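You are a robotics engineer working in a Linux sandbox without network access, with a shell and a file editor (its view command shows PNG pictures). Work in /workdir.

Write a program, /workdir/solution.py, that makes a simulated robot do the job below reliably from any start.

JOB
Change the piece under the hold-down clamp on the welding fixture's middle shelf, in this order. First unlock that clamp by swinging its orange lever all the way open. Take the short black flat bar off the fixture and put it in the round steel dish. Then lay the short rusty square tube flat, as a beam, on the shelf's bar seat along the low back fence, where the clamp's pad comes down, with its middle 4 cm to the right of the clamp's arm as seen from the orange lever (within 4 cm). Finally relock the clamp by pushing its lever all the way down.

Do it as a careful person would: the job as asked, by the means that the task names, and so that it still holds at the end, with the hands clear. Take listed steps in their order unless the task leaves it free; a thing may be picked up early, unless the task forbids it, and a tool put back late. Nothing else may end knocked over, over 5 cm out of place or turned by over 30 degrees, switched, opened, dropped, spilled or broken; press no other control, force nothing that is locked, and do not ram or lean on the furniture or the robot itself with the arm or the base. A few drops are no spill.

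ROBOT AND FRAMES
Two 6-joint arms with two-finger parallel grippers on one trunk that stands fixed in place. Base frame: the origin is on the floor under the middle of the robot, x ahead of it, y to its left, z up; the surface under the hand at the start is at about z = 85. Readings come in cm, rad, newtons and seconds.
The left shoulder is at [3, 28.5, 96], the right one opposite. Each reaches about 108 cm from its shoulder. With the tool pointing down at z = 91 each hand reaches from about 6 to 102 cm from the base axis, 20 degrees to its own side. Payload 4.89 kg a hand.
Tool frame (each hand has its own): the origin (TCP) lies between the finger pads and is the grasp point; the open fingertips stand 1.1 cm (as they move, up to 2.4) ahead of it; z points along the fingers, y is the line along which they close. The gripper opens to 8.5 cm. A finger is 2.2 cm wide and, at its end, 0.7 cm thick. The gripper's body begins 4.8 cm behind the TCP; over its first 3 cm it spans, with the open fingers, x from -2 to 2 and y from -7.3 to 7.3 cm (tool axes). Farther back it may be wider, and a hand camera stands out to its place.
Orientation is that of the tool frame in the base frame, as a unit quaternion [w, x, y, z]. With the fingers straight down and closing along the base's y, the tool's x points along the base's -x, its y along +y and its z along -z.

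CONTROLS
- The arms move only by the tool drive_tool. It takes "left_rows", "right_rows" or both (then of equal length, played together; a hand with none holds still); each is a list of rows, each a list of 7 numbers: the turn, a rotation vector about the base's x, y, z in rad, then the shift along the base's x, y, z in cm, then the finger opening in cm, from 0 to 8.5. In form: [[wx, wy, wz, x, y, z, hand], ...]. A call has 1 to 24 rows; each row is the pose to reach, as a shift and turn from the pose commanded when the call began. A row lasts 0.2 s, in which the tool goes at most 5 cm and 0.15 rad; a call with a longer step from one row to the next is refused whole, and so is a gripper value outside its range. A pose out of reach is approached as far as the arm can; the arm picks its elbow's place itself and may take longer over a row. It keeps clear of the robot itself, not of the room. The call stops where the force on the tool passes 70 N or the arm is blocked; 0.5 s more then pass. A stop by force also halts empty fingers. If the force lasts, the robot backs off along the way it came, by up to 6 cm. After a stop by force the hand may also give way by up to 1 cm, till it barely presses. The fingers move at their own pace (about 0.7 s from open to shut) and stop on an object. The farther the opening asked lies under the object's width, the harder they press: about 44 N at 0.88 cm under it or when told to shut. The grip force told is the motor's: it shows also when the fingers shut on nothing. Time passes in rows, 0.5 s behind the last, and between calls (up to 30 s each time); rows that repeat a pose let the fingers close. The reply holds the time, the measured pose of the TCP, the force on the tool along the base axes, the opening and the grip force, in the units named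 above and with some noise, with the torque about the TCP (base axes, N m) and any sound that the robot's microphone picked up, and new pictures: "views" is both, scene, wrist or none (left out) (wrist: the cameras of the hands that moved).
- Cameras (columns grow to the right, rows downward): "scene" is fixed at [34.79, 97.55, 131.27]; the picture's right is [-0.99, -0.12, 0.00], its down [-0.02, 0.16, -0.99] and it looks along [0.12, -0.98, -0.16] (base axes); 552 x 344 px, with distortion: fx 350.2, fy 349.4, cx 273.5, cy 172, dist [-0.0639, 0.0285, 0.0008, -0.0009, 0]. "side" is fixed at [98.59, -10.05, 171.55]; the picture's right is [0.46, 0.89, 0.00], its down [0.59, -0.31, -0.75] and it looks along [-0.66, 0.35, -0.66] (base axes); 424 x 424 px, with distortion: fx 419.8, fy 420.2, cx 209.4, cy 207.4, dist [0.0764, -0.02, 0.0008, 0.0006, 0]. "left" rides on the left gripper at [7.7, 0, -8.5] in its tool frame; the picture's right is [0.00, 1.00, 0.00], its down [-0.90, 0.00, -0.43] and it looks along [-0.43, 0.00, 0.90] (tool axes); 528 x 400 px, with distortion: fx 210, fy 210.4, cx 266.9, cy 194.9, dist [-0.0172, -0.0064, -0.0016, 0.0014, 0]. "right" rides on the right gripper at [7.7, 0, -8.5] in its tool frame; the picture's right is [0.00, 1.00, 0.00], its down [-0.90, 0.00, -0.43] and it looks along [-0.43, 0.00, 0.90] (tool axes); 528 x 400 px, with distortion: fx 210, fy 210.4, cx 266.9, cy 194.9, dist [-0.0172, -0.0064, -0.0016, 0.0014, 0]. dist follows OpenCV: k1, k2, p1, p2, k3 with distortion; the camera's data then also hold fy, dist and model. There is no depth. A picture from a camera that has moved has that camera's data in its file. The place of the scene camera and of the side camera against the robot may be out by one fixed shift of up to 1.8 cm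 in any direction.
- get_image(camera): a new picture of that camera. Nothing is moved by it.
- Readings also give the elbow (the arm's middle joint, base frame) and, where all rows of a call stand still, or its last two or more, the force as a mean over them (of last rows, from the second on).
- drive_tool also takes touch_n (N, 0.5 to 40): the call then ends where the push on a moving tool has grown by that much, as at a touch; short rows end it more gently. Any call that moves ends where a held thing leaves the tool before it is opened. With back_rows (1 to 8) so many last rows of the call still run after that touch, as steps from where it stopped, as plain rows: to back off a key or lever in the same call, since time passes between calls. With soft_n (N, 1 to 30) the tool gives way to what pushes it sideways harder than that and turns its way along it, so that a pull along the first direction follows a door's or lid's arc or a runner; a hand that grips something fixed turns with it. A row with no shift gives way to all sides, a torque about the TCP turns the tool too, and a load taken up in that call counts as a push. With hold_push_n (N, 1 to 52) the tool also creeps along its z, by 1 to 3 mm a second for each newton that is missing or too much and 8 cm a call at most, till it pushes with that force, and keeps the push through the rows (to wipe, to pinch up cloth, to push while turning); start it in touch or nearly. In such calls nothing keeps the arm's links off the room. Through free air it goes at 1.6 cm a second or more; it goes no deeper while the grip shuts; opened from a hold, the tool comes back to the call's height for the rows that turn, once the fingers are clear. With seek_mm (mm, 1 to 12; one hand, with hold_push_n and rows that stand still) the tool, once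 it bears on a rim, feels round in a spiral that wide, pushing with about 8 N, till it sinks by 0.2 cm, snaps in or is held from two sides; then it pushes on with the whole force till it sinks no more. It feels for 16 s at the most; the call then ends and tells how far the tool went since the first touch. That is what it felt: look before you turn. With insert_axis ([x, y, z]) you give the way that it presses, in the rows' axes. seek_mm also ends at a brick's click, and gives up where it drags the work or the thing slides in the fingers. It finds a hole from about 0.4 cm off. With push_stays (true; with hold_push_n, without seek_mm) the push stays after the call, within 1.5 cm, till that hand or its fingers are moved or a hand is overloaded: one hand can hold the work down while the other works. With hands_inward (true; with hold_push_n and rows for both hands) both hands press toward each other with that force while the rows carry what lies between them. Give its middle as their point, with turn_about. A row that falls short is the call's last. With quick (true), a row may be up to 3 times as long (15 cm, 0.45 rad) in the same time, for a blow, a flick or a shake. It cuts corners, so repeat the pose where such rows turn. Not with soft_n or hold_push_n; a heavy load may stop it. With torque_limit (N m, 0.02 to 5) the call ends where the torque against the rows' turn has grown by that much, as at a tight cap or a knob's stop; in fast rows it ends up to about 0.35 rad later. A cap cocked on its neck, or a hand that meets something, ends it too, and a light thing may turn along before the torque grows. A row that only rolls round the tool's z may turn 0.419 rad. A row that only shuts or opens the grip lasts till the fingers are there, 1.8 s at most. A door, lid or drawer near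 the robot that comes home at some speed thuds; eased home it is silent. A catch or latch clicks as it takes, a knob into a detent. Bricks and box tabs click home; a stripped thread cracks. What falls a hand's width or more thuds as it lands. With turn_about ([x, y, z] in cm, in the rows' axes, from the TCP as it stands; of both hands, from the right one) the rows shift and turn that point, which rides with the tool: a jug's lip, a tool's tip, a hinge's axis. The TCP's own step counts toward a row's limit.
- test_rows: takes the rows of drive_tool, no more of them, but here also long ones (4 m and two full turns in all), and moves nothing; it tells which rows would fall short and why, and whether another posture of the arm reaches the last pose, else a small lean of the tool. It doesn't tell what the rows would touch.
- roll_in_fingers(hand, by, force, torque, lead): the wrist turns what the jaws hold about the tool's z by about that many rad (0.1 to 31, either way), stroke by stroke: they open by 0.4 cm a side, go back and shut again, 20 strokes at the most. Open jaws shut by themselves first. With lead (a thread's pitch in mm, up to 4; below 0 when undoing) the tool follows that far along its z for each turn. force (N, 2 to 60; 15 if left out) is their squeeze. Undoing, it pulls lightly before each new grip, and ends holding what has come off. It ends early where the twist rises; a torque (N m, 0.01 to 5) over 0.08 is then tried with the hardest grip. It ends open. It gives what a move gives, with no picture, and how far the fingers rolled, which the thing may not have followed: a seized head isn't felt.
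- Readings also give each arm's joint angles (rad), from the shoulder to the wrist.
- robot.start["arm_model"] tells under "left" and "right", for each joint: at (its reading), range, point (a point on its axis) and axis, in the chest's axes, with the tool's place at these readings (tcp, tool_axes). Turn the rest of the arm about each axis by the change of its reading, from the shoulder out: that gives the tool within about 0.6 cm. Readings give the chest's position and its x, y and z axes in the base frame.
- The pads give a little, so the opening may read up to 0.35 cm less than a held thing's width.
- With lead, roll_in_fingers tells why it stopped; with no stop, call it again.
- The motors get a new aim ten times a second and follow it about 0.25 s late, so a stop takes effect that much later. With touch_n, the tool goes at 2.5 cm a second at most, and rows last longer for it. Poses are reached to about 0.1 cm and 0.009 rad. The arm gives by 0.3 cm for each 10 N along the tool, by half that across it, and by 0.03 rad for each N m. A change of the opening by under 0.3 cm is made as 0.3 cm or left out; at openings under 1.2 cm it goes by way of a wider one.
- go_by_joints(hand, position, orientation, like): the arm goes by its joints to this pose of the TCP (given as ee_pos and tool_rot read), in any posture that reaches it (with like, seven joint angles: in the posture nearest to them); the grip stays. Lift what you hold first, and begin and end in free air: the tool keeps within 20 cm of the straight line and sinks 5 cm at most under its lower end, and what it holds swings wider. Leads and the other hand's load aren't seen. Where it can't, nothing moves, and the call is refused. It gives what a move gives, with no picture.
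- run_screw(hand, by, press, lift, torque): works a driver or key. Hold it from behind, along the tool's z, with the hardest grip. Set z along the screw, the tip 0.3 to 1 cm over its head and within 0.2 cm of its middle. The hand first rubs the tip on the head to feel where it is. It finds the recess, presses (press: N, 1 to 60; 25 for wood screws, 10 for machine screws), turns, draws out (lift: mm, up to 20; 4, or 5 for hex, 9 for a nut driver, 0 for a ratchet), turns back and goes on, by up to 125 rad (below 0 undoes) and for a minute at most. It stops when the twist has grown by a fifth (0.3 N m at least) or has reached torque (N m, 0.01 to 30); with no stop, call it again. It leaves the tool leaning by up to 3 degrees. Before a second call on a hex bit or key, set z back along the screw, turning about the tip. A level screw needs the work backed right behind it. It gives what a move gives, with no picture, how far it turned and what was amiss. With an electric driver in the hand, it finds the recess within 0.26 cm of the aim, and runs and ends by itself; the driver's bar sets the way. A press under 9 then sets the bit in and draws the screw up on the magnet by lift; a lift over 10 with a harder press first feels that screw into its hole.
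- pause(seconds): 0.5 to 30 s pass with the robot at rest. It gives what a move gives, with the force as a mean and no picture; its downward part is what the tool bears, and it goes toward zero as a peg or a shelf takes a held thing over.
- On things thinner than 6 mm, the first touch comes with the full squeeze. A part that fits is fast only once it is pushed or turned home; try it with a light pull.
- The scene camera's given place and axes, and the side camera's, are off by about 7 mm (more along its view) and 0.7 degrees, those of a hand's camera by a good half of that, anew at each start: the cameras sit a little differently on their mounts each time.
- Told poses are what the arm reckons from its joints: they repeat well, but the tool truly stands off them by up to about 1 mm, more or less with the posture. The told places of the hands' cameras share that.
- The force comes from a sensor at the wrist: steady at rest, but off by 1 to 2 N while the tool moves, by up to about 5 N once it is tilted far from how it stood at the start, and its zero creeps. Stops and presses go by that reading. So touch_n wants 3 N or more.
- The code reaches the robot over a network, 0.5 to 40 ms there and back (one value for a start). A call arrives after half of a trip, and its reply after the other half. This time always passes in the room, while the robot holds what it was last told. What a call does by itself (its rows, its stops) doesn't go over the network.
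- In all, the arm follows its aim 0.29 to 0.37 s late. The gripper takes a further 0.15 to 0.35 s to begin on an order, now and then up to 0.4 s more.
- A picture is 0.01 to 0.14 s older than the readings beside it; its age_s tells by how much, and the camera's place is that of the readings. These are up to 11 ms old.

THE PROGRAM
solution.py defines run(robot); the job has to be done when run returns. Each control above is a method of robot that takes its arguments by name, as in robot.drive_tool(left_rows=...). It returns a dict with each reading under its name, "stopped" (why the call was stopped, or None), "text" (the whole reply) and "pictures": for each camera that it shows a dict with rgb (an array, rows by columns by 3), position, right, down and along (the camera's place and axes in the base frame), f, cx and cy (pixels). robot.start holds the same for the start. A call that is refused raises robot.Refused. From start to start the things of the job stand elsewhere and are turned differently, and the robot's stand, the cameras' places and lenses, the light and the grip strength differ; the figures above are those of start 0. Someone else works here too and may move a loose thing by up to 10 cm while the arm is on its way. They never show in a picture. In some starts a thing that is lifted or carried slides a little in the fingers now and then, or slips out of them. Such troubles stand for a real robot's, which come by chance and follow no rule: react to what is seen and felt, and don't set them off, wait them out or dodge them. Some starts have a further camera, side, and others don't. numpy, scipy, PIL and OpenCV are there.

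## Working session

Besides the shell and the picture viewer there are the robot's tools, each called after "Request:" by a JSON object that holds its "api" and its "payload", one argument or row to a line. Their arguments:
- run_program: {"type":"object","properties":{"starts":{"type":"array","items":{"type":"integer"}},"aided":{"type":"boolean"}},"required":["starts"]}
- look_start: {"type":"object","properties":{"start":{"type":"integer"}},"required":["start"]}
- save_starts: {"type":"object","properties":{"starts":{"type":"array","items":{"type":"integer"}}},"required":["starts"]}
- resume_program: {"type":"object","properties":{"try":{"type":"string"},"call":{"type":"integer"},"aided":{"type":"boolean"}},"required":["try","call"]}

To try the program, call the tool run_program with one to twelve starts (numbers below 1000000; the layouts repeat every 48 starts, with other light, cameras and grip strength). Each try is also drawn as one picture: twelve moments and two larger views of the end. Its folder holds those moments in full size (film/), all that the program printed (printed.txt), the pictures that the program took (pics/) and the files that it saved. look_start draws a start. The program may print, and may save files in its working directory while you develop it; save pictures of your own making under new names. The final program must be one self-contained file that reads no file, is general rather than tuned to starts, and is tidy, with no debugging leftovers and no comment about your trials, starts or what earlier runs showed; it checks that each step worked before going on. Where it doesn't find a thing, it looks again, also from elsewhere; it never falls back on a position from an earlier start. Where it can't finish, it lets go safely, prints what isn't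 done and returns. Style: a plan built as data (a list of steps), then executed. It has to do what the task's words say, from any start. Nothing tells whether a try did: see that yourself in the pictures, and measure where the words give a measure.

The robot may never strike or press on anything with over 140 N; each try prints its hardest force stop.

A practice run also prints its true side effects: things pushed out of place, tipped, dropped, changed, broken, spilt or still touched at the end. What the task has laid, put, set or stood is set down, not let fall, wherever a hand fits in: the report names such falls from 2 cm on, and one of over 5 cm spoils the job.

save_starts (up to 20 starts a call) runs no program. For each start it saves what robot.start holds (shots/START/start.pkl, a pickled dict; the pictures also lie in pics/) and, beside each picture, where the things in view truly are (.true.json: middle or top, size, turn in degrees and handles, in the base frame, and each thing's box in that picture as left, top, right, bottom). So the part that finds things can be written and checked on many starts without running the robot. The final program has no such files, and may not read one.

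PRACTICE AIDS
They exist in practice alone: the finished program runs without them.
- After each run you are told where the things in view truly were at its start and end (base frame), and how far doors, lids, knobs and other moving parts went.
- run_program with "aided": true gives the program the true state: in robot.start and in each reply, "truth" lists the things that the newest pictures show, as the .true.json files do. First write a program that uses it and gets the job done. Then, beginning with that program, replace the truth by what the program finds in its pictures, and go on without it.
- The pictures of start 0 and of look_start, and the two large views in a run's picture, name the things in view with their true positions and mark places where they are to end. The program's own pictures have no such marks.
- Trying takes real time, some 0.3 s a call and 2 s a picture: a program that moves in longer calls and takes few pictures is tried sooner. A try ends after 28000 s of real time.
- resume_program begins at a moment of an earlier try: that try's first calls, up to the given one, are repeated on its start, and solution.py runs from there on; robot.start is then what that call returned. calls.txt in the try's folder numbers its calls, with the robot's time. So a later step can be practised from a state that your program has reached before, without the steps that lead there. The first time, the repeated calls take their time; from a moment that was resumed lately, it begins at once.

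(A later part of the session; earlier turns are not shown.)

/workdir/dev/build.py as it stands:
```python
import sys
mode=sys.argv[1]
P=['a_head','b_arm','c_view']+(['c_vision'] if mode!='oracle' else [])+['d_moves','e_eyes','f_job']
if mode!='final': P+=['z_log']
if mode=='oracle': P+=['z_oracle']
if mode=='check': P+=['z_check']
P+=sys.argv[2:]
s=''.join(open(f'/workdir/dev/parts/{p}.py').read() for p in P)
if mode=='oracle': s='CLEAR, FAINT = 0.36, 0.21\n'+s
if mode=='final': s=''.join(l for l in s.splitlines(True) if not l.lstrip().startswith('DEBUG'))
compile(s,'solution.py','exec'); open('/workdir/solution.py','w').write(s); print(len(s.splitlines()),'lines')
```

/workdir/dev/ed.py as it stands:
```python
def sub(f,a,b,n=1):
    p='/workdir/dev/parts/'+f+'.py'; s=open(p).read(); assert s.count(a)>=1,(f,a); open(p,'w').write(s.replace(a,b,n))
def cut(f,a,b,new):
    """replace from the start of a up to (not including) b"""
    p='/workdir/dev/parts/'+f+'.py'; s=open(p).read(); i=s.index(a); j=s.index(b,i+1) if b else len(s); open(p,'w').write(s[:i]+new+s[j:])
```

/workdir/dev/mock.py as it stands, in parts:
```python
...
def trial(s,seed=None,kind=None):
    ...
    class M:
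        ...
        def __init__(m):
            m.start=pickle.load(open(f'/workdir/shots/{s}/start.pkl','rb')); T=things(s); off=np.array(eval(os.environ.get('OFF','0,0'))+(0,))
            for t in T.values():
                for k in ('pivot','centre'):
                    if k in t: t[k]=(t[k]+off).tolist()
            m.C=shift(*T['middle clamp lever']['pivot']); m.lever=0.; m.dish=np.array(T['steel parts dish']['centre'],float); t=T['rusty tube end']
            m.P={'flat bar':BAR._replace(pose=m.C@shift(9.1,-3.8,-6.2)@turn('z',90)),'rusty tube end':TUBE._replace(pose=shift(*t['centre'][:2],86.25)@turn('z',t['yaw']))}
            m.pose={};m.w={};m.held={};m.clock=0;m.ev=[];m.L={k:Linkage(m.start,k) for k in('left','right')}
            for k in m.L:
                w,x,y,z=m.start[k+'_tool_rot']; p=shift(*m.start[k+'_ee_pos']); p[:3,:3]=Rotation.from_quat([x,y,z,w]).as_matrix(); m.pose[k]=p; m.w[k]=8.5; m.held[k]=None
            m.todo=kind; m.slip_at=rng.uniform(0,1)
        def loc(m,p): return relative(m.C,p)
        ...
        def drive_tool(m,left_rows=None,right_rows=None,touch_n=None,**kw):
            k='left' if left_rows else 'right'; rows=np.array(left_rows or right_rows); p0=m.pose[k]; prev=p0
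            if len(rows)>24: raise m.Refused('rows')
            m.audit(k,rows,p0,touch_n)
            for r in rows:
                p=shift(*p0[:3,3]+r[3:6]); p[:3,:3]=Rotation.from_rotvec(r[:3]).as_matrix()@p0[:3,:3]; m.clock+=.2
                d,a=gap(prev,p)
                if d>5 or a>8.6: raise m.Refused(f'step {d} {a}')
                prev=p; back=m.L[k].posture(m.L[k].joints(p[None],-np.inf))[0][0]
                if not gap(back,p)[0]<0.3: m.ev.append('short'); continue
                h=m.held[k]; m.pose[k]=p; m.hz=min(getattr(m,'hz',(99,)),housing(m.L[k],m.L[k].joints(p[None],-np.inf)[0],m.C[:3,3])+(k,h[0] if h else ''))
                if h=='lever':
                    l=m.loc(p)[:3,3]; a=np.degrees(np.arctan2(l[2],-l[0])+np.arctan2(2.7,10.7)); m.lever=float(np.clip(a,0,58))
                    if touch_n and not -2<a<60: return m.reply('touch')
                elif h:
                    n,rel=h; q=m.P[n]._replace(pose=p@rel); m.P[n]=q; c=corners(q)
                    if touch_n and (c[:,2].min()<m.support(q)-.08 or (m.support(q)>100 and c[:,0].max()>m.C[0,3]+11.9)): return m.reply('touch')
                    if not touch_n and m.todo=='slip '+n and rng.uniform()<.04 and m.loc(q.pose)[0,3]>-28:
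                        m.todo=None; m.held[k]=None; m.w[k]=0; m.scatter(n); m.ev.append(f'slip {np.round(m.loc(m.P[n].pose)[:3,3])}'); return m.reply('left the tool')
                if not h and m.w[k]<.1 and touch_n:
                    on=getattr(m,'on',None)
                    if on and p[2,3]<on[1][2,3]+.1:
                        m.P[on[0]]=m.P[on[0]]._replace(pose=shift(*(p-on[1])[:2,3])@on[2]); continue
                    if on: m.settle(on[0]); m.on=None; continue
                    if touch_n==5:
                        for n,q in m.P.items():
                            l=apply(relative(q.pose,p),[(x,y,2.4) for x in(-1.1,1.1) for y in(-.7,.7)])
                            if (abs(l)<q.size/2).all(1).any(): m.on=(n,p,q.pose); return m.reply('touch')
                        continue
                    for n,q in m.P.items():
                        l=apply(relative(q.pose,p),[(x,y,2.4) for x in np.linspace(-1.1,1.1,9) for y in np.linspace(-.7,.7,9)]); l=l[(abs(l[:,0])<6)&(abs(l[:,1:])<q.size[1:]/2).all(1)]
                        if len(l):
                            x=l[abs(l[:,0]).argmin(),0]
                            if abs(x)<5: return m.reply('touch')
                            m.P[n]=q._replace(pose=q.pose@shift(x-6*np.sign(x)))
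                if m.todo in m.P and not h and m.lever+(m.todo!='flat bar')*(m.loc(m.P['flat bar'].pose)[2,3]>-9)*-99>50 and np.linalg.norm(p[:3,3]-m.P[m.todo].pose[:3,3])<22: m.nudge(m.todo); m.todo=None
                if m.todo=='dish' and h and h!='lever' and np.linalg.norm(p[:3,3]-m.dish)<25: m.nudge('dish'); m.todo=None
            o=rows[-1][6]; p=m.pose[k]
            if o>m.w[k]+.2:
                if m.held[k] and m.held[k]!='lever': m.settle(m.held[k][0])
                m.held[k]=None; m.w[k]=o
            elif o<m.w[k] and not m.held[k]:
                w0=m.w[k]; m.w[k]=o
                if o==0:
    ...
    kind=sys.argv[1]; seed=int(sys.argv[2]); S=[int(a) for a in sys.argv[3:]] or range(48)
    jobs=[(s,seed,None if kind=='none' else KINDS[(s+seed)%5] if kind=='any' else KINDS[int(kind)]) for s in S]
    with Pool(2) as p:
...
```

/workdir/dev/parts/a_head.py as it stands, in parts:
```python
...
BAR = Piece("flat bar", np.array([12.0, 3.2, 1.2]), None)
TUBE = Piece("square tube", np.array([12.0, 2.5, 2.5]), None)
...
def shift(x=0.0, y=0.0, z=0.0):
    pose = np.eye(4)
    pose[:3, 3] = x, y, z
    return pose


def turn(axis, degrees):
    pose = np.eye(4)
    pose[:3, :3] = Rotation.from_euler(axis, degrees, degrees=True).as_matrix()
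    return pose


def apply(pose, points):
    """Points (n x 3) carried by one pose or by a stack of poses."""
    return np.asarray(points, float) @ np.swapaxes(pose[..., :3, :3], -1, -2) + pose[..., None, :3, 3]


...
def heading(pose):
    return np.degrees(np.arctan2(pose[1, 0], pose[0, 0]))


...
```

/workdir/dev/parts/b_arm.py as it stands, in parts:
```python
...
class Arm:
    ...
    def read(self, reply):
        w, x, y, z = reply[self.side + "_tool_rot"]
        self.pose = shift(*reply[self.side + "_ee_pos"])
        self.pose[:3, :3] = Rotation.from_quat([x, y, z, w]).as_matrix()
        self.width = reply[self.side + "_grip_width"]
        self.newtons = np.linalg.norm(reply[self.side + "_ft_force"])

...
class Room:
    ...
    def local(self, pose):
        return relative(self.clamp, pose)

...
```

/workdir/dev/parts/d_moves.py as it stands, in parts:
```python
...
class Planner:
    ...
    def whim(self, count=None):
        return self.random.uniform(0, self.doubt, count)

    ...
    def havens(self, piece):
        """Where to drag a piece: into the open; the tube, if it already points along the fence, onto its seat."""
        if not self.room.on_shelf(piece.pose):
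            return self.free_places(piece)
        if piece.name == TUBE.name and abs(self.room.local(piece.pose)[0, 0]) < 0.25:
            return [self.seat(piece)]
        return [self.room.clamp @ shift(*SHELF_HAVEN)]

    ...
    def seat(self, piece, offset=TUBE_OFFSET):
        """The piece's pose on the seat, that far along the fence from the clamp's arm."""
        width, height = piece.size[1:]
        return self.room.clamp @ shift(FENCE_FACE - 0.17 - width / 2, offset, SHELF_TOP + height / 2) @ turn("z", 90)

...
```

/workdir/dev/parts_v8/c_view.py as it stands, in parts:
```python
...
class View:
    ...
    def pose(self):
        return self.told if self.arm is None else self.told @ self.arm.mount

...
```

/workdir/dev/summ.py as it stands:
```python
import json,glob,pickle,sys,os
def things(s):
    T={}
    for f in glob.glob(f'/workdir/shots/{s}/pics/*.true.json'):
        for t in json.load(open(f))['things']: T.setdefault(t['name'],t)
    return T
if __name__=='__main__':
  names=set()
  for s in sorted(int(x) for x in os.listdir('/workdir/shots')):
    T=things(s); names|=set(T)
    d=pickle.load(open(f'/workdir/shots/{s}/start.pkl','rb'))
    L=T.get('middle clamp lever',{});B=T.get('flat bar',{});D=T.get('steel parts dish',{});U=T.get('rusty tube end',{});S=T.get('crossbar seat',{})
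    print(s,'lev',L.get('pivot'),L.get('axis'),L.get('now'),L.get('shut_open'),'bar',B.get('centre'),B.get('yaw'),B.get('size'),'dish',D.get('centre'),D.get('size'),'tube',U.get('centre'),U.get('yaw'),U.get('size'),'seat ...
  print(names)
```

```bash
cd /workdir/dev && export OMP_NUM_THREADS=1 OPENBLAS_NUM_THREADS=1 && sed -i "s/m.ev.append('short'); continue/m.ev.append(f'short {k} call {G[\"_N\"][0]+1} {np.round(m.loc(p)[:3,3])} {gap(back,p)[0]:.1f}'); continue/" mock.py && python mock.py none 0 13 | cut -c1-600; grep -v "look\|true\|fingers 8.5" /tmp/mock_13_0.txt | cut -c1-170 | sed -n 25,100p
```

```text
ok   13 0 px70,9 hz  fc  None ['short left call 28 [-8.  0. 15.] 0.4'] [] clock 281.19999999999413 calls 144 cpu 21.9
    PUSH flat bar [ 9.1 -3.8 -6.2] [-0.  -2.8 -0. ] ('left', 'z', array([ 0.48, -0.84, -0.26]), 'x', array([ 0.13, -0.22,  0.97]))
    fingers 0.0 [38] left at [-1.14 -4.9  11.54] err [0. 0. 0.] F [0. 0. 0.] w 0.0 ff 0
    route [[-1, -5, 12], [3, -7, 17], [-12, 4, 15], [-12, 9, 8], [6, 11, -3]]
    travel [42] left at [ 5.63 11.46 -3.11] err [0. 0. 0.] F [0. 0. 0.] w 0.0 z [ 0.48 -0.84 -0.26] clk 71.10000000000035
    feel False [43] left at [ 8.53  6.44 -4.67] err [0. 0. 0.] F [0. 0. 0.] w 0.0
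    feel False [44] left at [ 8.53  1.64 -4.67] err [0. 0. 0.] F [0. 0. 0.] w 0.0
    feel False [45] left at [ 8.53  2.84 -4.67] err [0. 0. 0.] F [0. 0. 0.] w 0.0
    feel False [46] left at [ 5.63  7.86 -3.11] err [0. 0. 0.] F [0. 0. 0.] w 0.0
    route [[6, 8, -3], [9, 6, 23], [9, -6, 13], [2, -6, 7]]
    travel [51] left at [ 1.76 -6.14  6.52] err [0. 0. 0.] F [0. 0. 0.] w 8.5 z [ 0.5   0.   -0.87] clk 95.60000000000063
    LIFT flat bar [ 9.1 -6.6 -6.2] right grip [-5.    2.37 -0.  ] z [ 0.39 -0.92  0.  ] spot [-19.55 -17.98 -30.43]
    fingers 3.4 [54] right at [-36.9 -56.8  14.9] err [0. 0. 0.] F [0. 0. 0.] w 3.4000000000000004 ff 0
    route [[2, -6, 7], [0, -5, 14], [-5, 1, 18], [-37, 39, 15]]
    travel [57] left at [-36.9  39.2  14.9] err [0. 0. 0.] F [0. 0. 0.] w 8.5 z [-0.  0. -1.] clk 105.90000000000074
    travel [59] right at [  1.23 -14.6   -6.2 ] err [0. 0. 0.] F [0. 0. 0.] w 3.4000000000000004 z [ 0.92  0.39 -0.  ] clk 112.90000000000083
    feel False [60] right at [  6.73 -11.6   -6.2 ] err [0. 0. 0.] F [0. 0. 0.] w 3.4000000000000004
    fingers 0.0 [62] right at [  6.73 -11.6   -6.2 ] err [0. 0. 0.] F [0. 0. 0.] w 1.2000000000000006 ff 0
    feel False [64] right at [  6.03 -12.6   -4.2 ] err [0. 0. 0.] F [0. 0. 0.] w 1.2000000000000006
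    feel False [65] right at [  0.23 -16.1   -3.7 ] err [0. 0. 0.] F [0. 0. 0.] w 1.2000000000000006
    route [[0, -16, -4], [-10, -25, -4], [-19, -23, -14]]
    travel [68] right at [-19.47 -23.13 -13.72] err [0. 0. 0.] F [0. 0. 0.] w 1.2000000000000006 z [ 0.37  0.5  -0.78] clk 132.00000000000082
    held [-3.68  0.    4.13] nominal [-3.68  0.    4.13] yaw 105.0 tilt 0 0
    feel False [70] right at [-19.47 -23.13 -13.72] err [0. 0. 0.] F [0. 0. 0.] w 1.2000000000000006
    feel False [71] right at [-19.47 -23.13 -25.72] err [0. 0. 0.] F [0. 0. 0.] w 1.2000000000000006
    feel False [72] right at [-19.47 -23.13 -27.92] err [0. 0. 0.] F [0. 0. 0.] w 1.2000000000000006
      [73] stop: touch [] F [0, 0, 0] at [-19.47 -23.13 -28.78]
    feel True [73] right at [-19.47 -23.13 -28.78] err [0. 0. 0.] F [0. 0. 0.] w 1.2000000000000006
    fingers 2.2 [75] right at [-19.47 -23.13 -28.78] err [0. 0. 0.] F [0. 0. 0.] w 2.2 ff 0
    feel False [76] right at [-20.47 -24.49 -26.67] err [0. 0. 0.] F [0. 0. 0.] w 2.2
    feel False [77] right at [-20.47 -24.49 -20.37] err [0. 0. 0.] F [0. 0. 0.] w 2.2
    travel [79] right at [-36.9 -56.8  14.9] err [0. 0. 0.] F [0. 0. 0.] w 2.2 z [ 0.  0. -1.] clk 158.29999999999959
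    travel [81] left at [-23.45 -17.98 -13.63] err [0. 0. 0.] F [0. 0. 0.] w 8.5 z [ 0.26 -0.   -0.97] clk 164.89999999999927
Done: put the flat bar in the dish.
    travel [83] left at [-16.62   8.4  -15.27] err [0. 0. 0.] F [0. 0. 0.] w 8.5 z [ 0. -0. -1.] clk 167.79999999999913
    LIFT square tube [-17.3    8.4  -32.85] left grip [-5.    0.    1.49] z [-0.17  0.   -0.98] spot [10.32 -4.   -5.39]
    fingers 4.7 [86] left at [-16.62   8.4  -15.27] err [0. 0. 0.] F [0. 0. 0.] w 4.7 ff 0
    travel [87] left at [-21.83   8.4  -22.4 ] err [0. 0. 0.] F [0. 0. 0.] w 4.7 z [-0.17  0.   -0.98] clk 171.09999999999903
    feel False [90] left at [-21.83   8.4  -28.7 ] err [0. 0. 0.] F [0. 0. 0.] w 4.7
    feel False [91] left at [-22.3    8.4  -31.36] err [0. 0. 0.] F [0. 0. 0.] w 4.7
    fingers 0.0 [93] left at [-22.3    8.4  -31.36] err [0. 0. 0.] F [0. 0. 0.] w 2.5000000000000018 ff 0
    feel False [95] left at [-22.3    8.4  -28.66] err [0. 0. 0.] F [0. 0. 0.] w 2.5000000000000018
    feel False [96] left at [-22.3    8.4  -22.36] err [0. 0. 0.] F [0. 0. 0.] w 2.5000000000000018
    route [[-22, 8, -22], [-20, -14, -8], [-18, -15, -4], [7, -15, -2]]
    travel [102] left at [  6.61 -15.    -1.71] err [0. 0. 0.] F [0. 0. 0.] w 2.5000000000000018 z [ 0.3  -0.17 -0.94] clk 207.29999999999737
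    held [-5.18  0.    0.6 ] nominal [-5.18  0.    0.6 ] yaw 90.0 tilt 0 0
    feel False [104] left at [  6.61 -15.    -1.71] err [0. 0. 0.] F [0. 0. 0.] w 2.5000000000000018
    feel False [105] left at [  9.41 -10.    -1.91] err [0. 0. 0.] F [0. 0. 0.] w 2.5000000000000018
    feel False [106] left at [ 9.51 -9.   -3.41] err [0. 0. 0.] F [0. 0. 0.] w 2.5000000000000018
      [107] stop: touch [] F [0, 0, 0] at [ 9.51 -9.   -4.02]
    feel True [107] left at [ 9.51 -9.   -4.02] err [0. 0. 0.] F [0. 0. 0.] w 2.5000000000000018
      [109] stop: touch [] F [0, 0, 0] at [10.35 -9.   -3.87]
    feel True [109] left at [10.35 -9.   -3.87] err [0. 0. 0.] F [0. 0. 0.] w 2.5000000000000018
    fingers 3.5 [112] left at [10.26 -9.   -3.97] err [0. 0. 0.] F [0. 0. 0.] w 3.5 ff 0
    feel False [113] left at [10.26 -9.   -2.47] err [0. 0. 0.] F [0. 0. 0.] w 3.5
    feel False [114] left at [ 9.76 -9.5   2.03] err [0. 0. 0.] F [0. 0. 0.] w 3.5
    travel [117] left at [ 0.22 -5.1  12.28] err [0. 0. 0.] F [0. 0. 0.] w 8.5 z [ 0.5   0.   -0.87] clk 230.69999999999638
Done: lay the tube on the bar seat.
    travel [119] left at [-12.97  -4.8   14.8 ] err [0. 0. 0.] F [0. 0. 0.] w 8.5 z [ 0.47  0.34 -0.81] clk 232.5999999999963
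    lever 58.0
    fingers 4.0 [122] left at [-12.97  -4.8   14.8 ] err [0. 0. 0.] F [0. 0. 0.] w 4.0 ff 0
    route [[-13, -5, 15], [-12, -4, 15], [-8, 0, 15]]
    travel [124] left at [-8.11  0.   14.77] err [0. 0. 0.] F [0. 0. 0.] w 4.0 z [ 0.03 -0.   -1.  ] clk 239.999999999996
    feel False [125] left at [-7.86  0.    7.77] err [0. 0. 0.] F [0. 0. 0.] w 4.0
    fingers 0.0 [127] left at [-7.86  0.    7.77] err [0. 0. 0.] F [0. 0. 0.] w 1.16 ff 0
    feel False [128] left at [-10.91   0.    -1.79] err [0. 0. 0.] F [0. 0. 0.] w 1.16
      [129] stop: touch [] F [0, 0, 0] at [-10.6    0.    -3.16]
    feel True [129] left at [-10.6    0.    -3.16] err [0. 0. 0.] F [0. 0. 0.] w 1.16
    fingers 4.0 [131] left at [-10.6    0.    -3.16] err [0. 0. 0.] F [0. 0. 0.] w 4.0 ff 0
    feel False [132] left at [-16.85   0.    -0.01] err [0. 0. 0.] F [0. 0. 0.] w 4.0
    route [[-17, 0, 0], [-16, -3, 7], [-13, -5, 15]]
    travel [136] left at [-12.97  -4.8   14.8 ] err [0. 0. 0.] F [0. 0. 0.] w 8.5 z [ 0.47  0.34 -0.81] clk 267.0999999999948
    lever 0.0
Done: relock the middle clamp.
    travel [138] left at [ 3.12 -3.54  7.17] err [0. 0. 0.] F [0. 0. 0.] w 8.5 z [ 0.5   0.   -0.87] clk 269.1999999999947
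    route [[3, -4, 7], [1, -9, 5], [-19, -18, -14]]
    travel [141] left at [-18.87 -17.98 -14.12] err [0. 0. 0.] F [0. 0. 0.] w 8.5 z [ 0.  0. -1.] clk 274.59999999999445
```

```bash
cd /workdir/dev && export OMP_NUM_THREADS=1 OPENBLAS_NUM_THREADS=1 && python - <<'EOF'
s=open('mock.py').read()
s=s.replace("""            m.todo=kind; m.slip_at""","""            if os.environ.get('NEAR'):
                sp=float(os.environ['NEAR']); m.lever=58.; m.P['flat bar']=BAR._replace(pose=shift(*m.dish[:2],87.4))
                while 1:
                    x,y,a=10.65-abs(rng.normal(0,1.0*sp)),rng.uniform(-7.6,-4+2*sp),90+rng.normal(0,7*sp); q=TUBE._replace(pose=m.C@shift(x,y,-5.55)@turn('z',a))
                    l=apply(np.linalg.inv(m.C),apply(q.pose,[(u,v,0) for u in np.linspace(-6,6,25) for v in (-1.25,1.25)]))
                    if not ((l[:,0]>11.9)&(l[:,1]>-4.7)).any() and not ((l[:,0]<3.3)&(abs(l[:,1])<2.4)).any(): break
                m.P['rusty tube end']=q; m.ev.append(f'from {x:.1f} {y:.1f} {a:.0f}')
            m.todo=kind; m.slip_at""")
s=s.replace("""    msgs=[""","""    if os.environ.get('NEAR'): m.ev.append(f"to {l[0]:.1f} {l[1]:.1f} {heading(m.P['rusty tube end'].pose)%180:.0f} "+''.join(x.split()[0][0]+'-'*x.strip().endswith('None') for x in open(G['_LOGF']) if x.split()[0] in ('PUSH','DRAG','LIFT')))
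    msgs=[""")
# pushing straightens, as on the real shelf
s=s.replace("""                            m.P[n]=q._replace(pose=q.pose@shift(x-6*np.sign(x)))
""","""                            m.P[n]=q._replace(pose=q.pose@shift(x-6*np.sign(x))); d=rows[-1][3:6]; u=-np.sign(x)*q.pose[:3,0]
                            if d@u>.5:
                                side=np.cross(u,d)[2]/(d@u)*abs(x-6*np.sign(x)); pv=shift(-2.4*np.sign(x)); m.P[n]=q._replace(pose=m.P[n].pose@pv@turn('z',-np.degrees(side/8.4)*np.sign(q.pose[2,2]+1e-6))@np.linalg.inv(pv))
""")
s=s.replace("jobs=[(s,seed,None if","jobs=[(s,seed+i*bool(os.environ.get('NEAR')),None if").replace("KINDS[int(kind)]) for s in S]","KINDS[int(kind)]) for i,s in enumerate(S)]")
open('mock.py','w').write(s)
EOF
time NEAR=1 python mock.py none 100 3 3 3 3 3 3 3 3 6 6 6 6 6 6 6 6 18 18 18 18 18 18 5 5 5 5 13 13 13 13 2>&1 | cut -c1-330 | sed 's/hz .* fc/fc/; s/clock.*//'
```

```text
ok   3 100 px85,14 fc  None ['from 8.8 -4.8 98', 'to 10.3 -3.7 90 PPLP'] [] 
ok   3 101 px85,14 fc  None ['from 9.6 -7.0 94', 'to 10.3 -3.7 90 LP'] [] 
ok   3 102 px85,14 fc  None ['from 10.4 -4.4 89', 'to 10.4 -4.4 89 '] [] 
ok   3 103 px85,14 fc  None ['from 10.2 -6.8 98', 'to 10.5 -4.0 94 PD'] [] 
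ok   3 104 px85,14 fc  None ['from 10.3 -4.2 93', 'to 10.3 -4.2 93 '] [] 
ok   3 105 px85,14 fc  None ['from 10.6 -4.8 93', 'to 10.6 -4.8 93 '] [] 
ok   3 106 px85,14 fc  None ['from 9.6 -4.1 97', 'to 10.5 -4.0 97 DD-D-D-D-D-D-D-D-'] ['8x no hand can get at the square tube where it lies.'] 
ok   3 107 px85,14 fc  None ['from 9.2 -5.9 98', 'to 10.5 -4.0 96 PDD-D-D-D-'] ['4x no hand can get at the square tube where it lies.'] 
ok   6 108 px80,19 fc  None ['from 8.3 -2.6 98', 'to 10.5 -4.0 94 PPPD'] [] 
FAIL 6 109 px80,19 fc  None ['from 9.9 -3.0 88', 'to 9.9 -3.0 88 '] [] 
ok   6 110 px80,19 fc  None ['from 9.2 -2.1 83', 'to 10.5 -4.0 85 PD'] [] 
ok   6 111 px80,19 fc  None ['from 9.5 -5.1 98', 'to 10.5 -4.0 96 PDD-D-D-D-'] ['4x no hand can get at the square tube where it lies.'] 
ok   6 112 px80,19 fc  None ['from 8.8 -3.4 100', 'to 10.3 -3.6 94 DD-D-D-D-PDP-DPDDPDPPPP'] ['4x no hand can get at the square tube where it lies.'] 
ok   6 113 px80,19 fc  None ['from 9.3 -5.1 96', 'to 10.5 -4.0 94 PD'] [] 
ok   6 114 px80,19 fc  None ['from 8.7 -3.8 91', 'to 10.5 -4.0 90 PPPDD'] [] 
ok   6 115 px80,19 fc  None ['from 9.1 -3.6 99', 'to 10.4 -3.6 95 DD-D-D-D-D-PDPDPP'] ['5x no hand can get at the square tube where it lies.'] 
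ok   18 116 px80,29 fc  None ['from 10.3 -6.4 95', 'to 10.0 -3.7 91 P'] [] 
FAIL 18 117 px80,29 fc  None ['from 7.9 -3.4 74', 'to 8.5 -6.3 74 PDD-D-D-D-D-D-D-D-D-D-D-D-D-D-D-D-D-D-'] ['18x no hand can get at the square tube where it lies.', '1x lay the tube on the bar seat; relock the middle clamp; see that both pieces are still in place; take the hands away.'] 
ok   18 118 px80,29 fc (0.03, [9.0, -12.0, -5.0], 2.5, True, 0.0) None ['from 10.3 -7.6 98', 'to 10.3 -3.7 90 LP'] ['1x the square tube caught on something.'] 
ok   18 119 px80,29 fc  None ['from 10.5 -7.2 91', 'to 10.4 -3.7 90 P'] [] 
ok   18 120 px80,29 fc  None ['from 9.0 -7.1 92', 'to 10.5 -3.7 90 LP'] [] 
ok   18 121 px80,29 fc  None ['from 9.7 -6.7 91', 'to 10.5 -3.7 90 LP'] [] 
FAIL 5 122 px75,14 fc  None ['from 10.0 -6.8 110', 'to 8.5 -6.3 110 DD-D-D-D-D-D-D-D-D-D-D-D-D-D-D-D-D-D-D-'] ['19x no hand can get at the square tube where it lies.', '1x lay the tube on the bar seat; relock the middle clamp; see that both pieces are still in place; take the hands away.'] 
ok   5 123 px75,14 fc  None ['from 9.3 -2.9 86', 'to 10.5 -4.0 87 PD'] [] 
ok   5 124 px75,14 fc  None ['from 9.9 -2.7 86', 'to 10.3 -3.8 89 PD'] [] 
ok   5 125 px75,14 fc  None ['from 9.5 -7.0 85', 'to 10.5 -4.0 89 PD'] [] 
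ok   13 126 px70,9 fc  None ['from 9.5 -5.0 90', 'to 10.5 -4.0 90 PD'] [] 
ok   13 127 px70,9 fc  None ['from 8.8 -7.5 91', 'to 10.3 -3.7 90 LP'] [] 
ok   13 128 px70,9 fc  None ['from 10.1 -3.6 94', 'to 10.1 -3.6 94 '] [] 
ok   13 129 px70,9 fc  None ['from 9.3 -4.0 88', 'to 10.5 -4.0 88 D'] [] 
real	4m17.637s
user	8m12.237s
sys	0m11.748s
```

```bash
cd /workdir/dev && export OMP_NUM_THREADS=1 OPENBLAS_NUM_THREADS=1 && python - <<'EOF'
from ed import *
sub('d_moves','''        """Where to drag a piece: into the open; the tube, if it already points along the fence, onto its seat."""''',
'''        """Where to drag a piece: into the open, or the tube onto its seat, where the fence straightens it."""''')
sub('d_moves','abs(self.room.local(piece.pose)[0, 0]) < 0.25:','abs(self.room.local(piece.pose)[0, 0]) < 0.25 + 0.3 * self.whim():')
s=open('mock.py').read()
s=s.replace("""m.P[on[0]]=m.P[on[0]]._replace(pose=shift(*(p-on[1])[:2,3])@on[2]); continue""",
"""m.P[on[0]]=m.P[on[0]]._replace(pose=shift(*(p-on[1])[:2,3])@on[2]); q=m.P[on[0]]
                        if m.loc(q.pose)[2,3]>-9:
                            tip=shift(*apply(p,[(0,0,2.4)])[0])
                            for a in sorted(range(-60,61),key=abs):
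                                r=tip@turn('z',a)@np.linalg.inv(tip)@q.pose; l=apply(m.loc(r),[(u,v,w) for u in np.linspace(-6,6,25) for v in (-q.size[1]/2,q.size[1]/2) for w in (-q.size[2]/2,q.size[2]/2)])
                                if not ((l[:,0]>11.95)&(l[:,1]>-4.7)).any(): m.P[on[0]]=q._replace(pose=r); break
                        continue""")
open('mock.py','w').write(s)
EOF
time NEAR=2.5 python mock.py none 200 3 3 3 3 3 3 6 6 6 6 6 6 18 18 18 18 18 18 5 5 5 5 5 5 13 13 13 13 11 11 11 11 2 2 0 0 2>&1 | cut -c1-230 | sed 's/hz .* fc/fc/; s/clock.*//'
```

```text
ok   3 200 px85,14 fc  None ['from 8.6 0.1 92', 'to 10.3 -3.7 90 PLP'] [] 
ok   3 201 px85,14 fc  None ['from 6.0 -6.6 105', 'to 10.3 -3.7 90 LP'] [] 
ok   3 202 px85,14 fc  None ['from 4.5 -4.5 63', 'to 10.3 -3.7 90 LP'] [] 
ok   3 203 px85,14 fc  None ['from 5.7 0.7 86', 'to 10.3 -3.7 90 PPLP'] [] 
ok   3 204 px85,14 fc  None ['from 9.1 -4.1 87', 'to 10.4 -4.0 88 D'] [] 
ok   3 205 px85,14 fc  None ['from 6.1 -6.9 83', 'to 10.3 -3.7 90 LP'] [] 
ok   6 206 px80,19 fc  None ['from 9.0 -7.2 94', 'to 10.5 -4.0 90 PPPPD'] [] 
ok   6 207 px80,19 fc  None ['from 7.8 -3.9 89', 'to 10.4 -3.7 90 PLP'] [] 
ok   6 208 px80,19 fc  None ['from 6.1 -3.2 63', 'to 10.4 -3.7 90 PLLP'] [] 
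ok   6 209 px80,19 fc  None ['from 6.7 0.6 77', 'to 10.4 -3.7 90 PPLP'] [] 
ok   6 210 px80,19 fc  None ['from 8.0 -5.9 112', 'to 11.4 -4.1 98 P-DD-D-D-D-DPDPDD-D-PDD-PD'] ['7x no hand can get at the square tube where it lies.'] 
ok   6 211 px80,19 fc  None ['from 9.6 -4.3 82', 'to 10.4 -3.8 87 D'] [] 
ok   18 212 px80,29 fc  None ['from 7.4 -0.3 94', 'to 10.5 -3.7 90 PLP'] [] 
ok   18 213 px80,29 fc (0.03, [10.0, -13.0, -5.0], 2.5, True, 0.0) None ['from 9.7 -7.6 113', 'to 10.5 -3.7 90 LLP'] ['1x the s
ok   18 214 px80,29 fc  None ['from 7.4 -4.0 79', 'to 10.5 -4.0 89 PD'] [] 
ok   18 215 px80,29 fc  None ['from 8.5 0.4 90', 'to 10.4 -3.7 90 PLP'] [] 
ok   18 216 px80,29 fc  None ['from 9.1 -5.1 96', 'to 10.5 -4.0 95 PD'] [] 
ok   18 217 px80,29 fc  None ['from 8.7 -2.7 96', 'to 10.5 -3.7 90 PPPLP'] [] 
ok   5 218 px75,14 fc  None ['from 6.5 -3.9 88', 'to 10.4 -3.7 90 PLP'] [] 
ok   5 219 px75,14 fc  None ['from 8.8 -6.3 107', 'to 10.6 -4.1 96 D-D-DPDP-DPDPDD-'] ['3x no hand can get at the square tube where it lies.'] 
ok   5 220 px75,14 fc  None ['from 8.6 -4.1 101', 'to 10.3 -3.7 90 PPPPPLP'] [] 
ok   5 221 px75,14 fc  None ['from 9.9 -3.4 96', 'to 10.5 -4.0 96 DD-D-D-D-'] ['4x no hand can get at the square tube where it lies.'] 
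ok   5 222 px75,14 fc  None ['from 10.0 -5.4 87', 'to 10.2 -3.7 90 P'] [] 
ok   5 223 px75,14 fc  None ['from 8.7 -1.3 78', 'to 10.5 -4.0 89 PPD'] [] 
FAIL 13 224 px70,9 fc  None ['from 10.2 -2.9 92', 'to 10.2 -2.9 92 '] [] 
ok   13 225 px70,9 fc  None ['from 7.3 -0.7 72', 'to 10.3 -3.7 90 PLP'] [] 
ok   13 226 px70,9 fc  None ['from 8.8 -1.8 96', 'to 10.2 -3.6 93 PD'] [] 
ok   13 227 px70,9 fc  None ['from 7.6 -0.5 60', 'to 10.4 -3.7 90 LP'] [] 
ok   11 228 px70,19 fc  None ['from 9.5 -1.6 97', 'to 9.9 -4.4 93 P'] [] 
ok   11 229 px70,19 fc (0.01, [10.0, -9.0, -4.0], 2.5, True, 0.0) None ['from 9.4 -7.4 112', 'to 10.5 -3.7 90 LP'] ['1x the square tube caught on something.'] 
ok   11 230 px70,19 fc (-0.05, [12.0, -10.0, -4.0], 2.5, True, 0.0) None ['from 8.4 -0.7 113', 'to 10.6 -4.0 90 PL'] ['1x the square tube caught on something.'] 
ok   11 231 px70,19 fc  None ['from 8.2 0.2 67', 'to 10.4 -3.7 90 LP'] [] 
ok   2 232 px65,24 fc  None ['from 9.5 -7.5 84', 'to 10.6 -4.0 90 L'] [] 
ok   2 233 px65,24 fc  None ['from 10.1 -7.6 89', 'to 10.2 -3.7 90 P'] [] 
ok   0 234 px55,19 fc  None ['from 8.9 -4.0 74', 'to 10.6 -4.0 90 L'] [] 
ok   0 235 px55,19 fc  None ['from 9.3 -4.0 99', 'to 10.6 -4.0 90 L'] [] 
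real	4m53.062s
user	9m15.163s
sys	0m14.584s
```

```bash
cd /workdir && export OMP_NUM_THREADS=1 OPENBLAS_NUM_THREADS=1 && cp -r dev/parts dev/parts_v9 && python dev/build.py final && python dev/lint.py; awk 'length>120' solution.py; python dev/build.py log
```

```text
1828 lines
undefined set()
1904 lines
```

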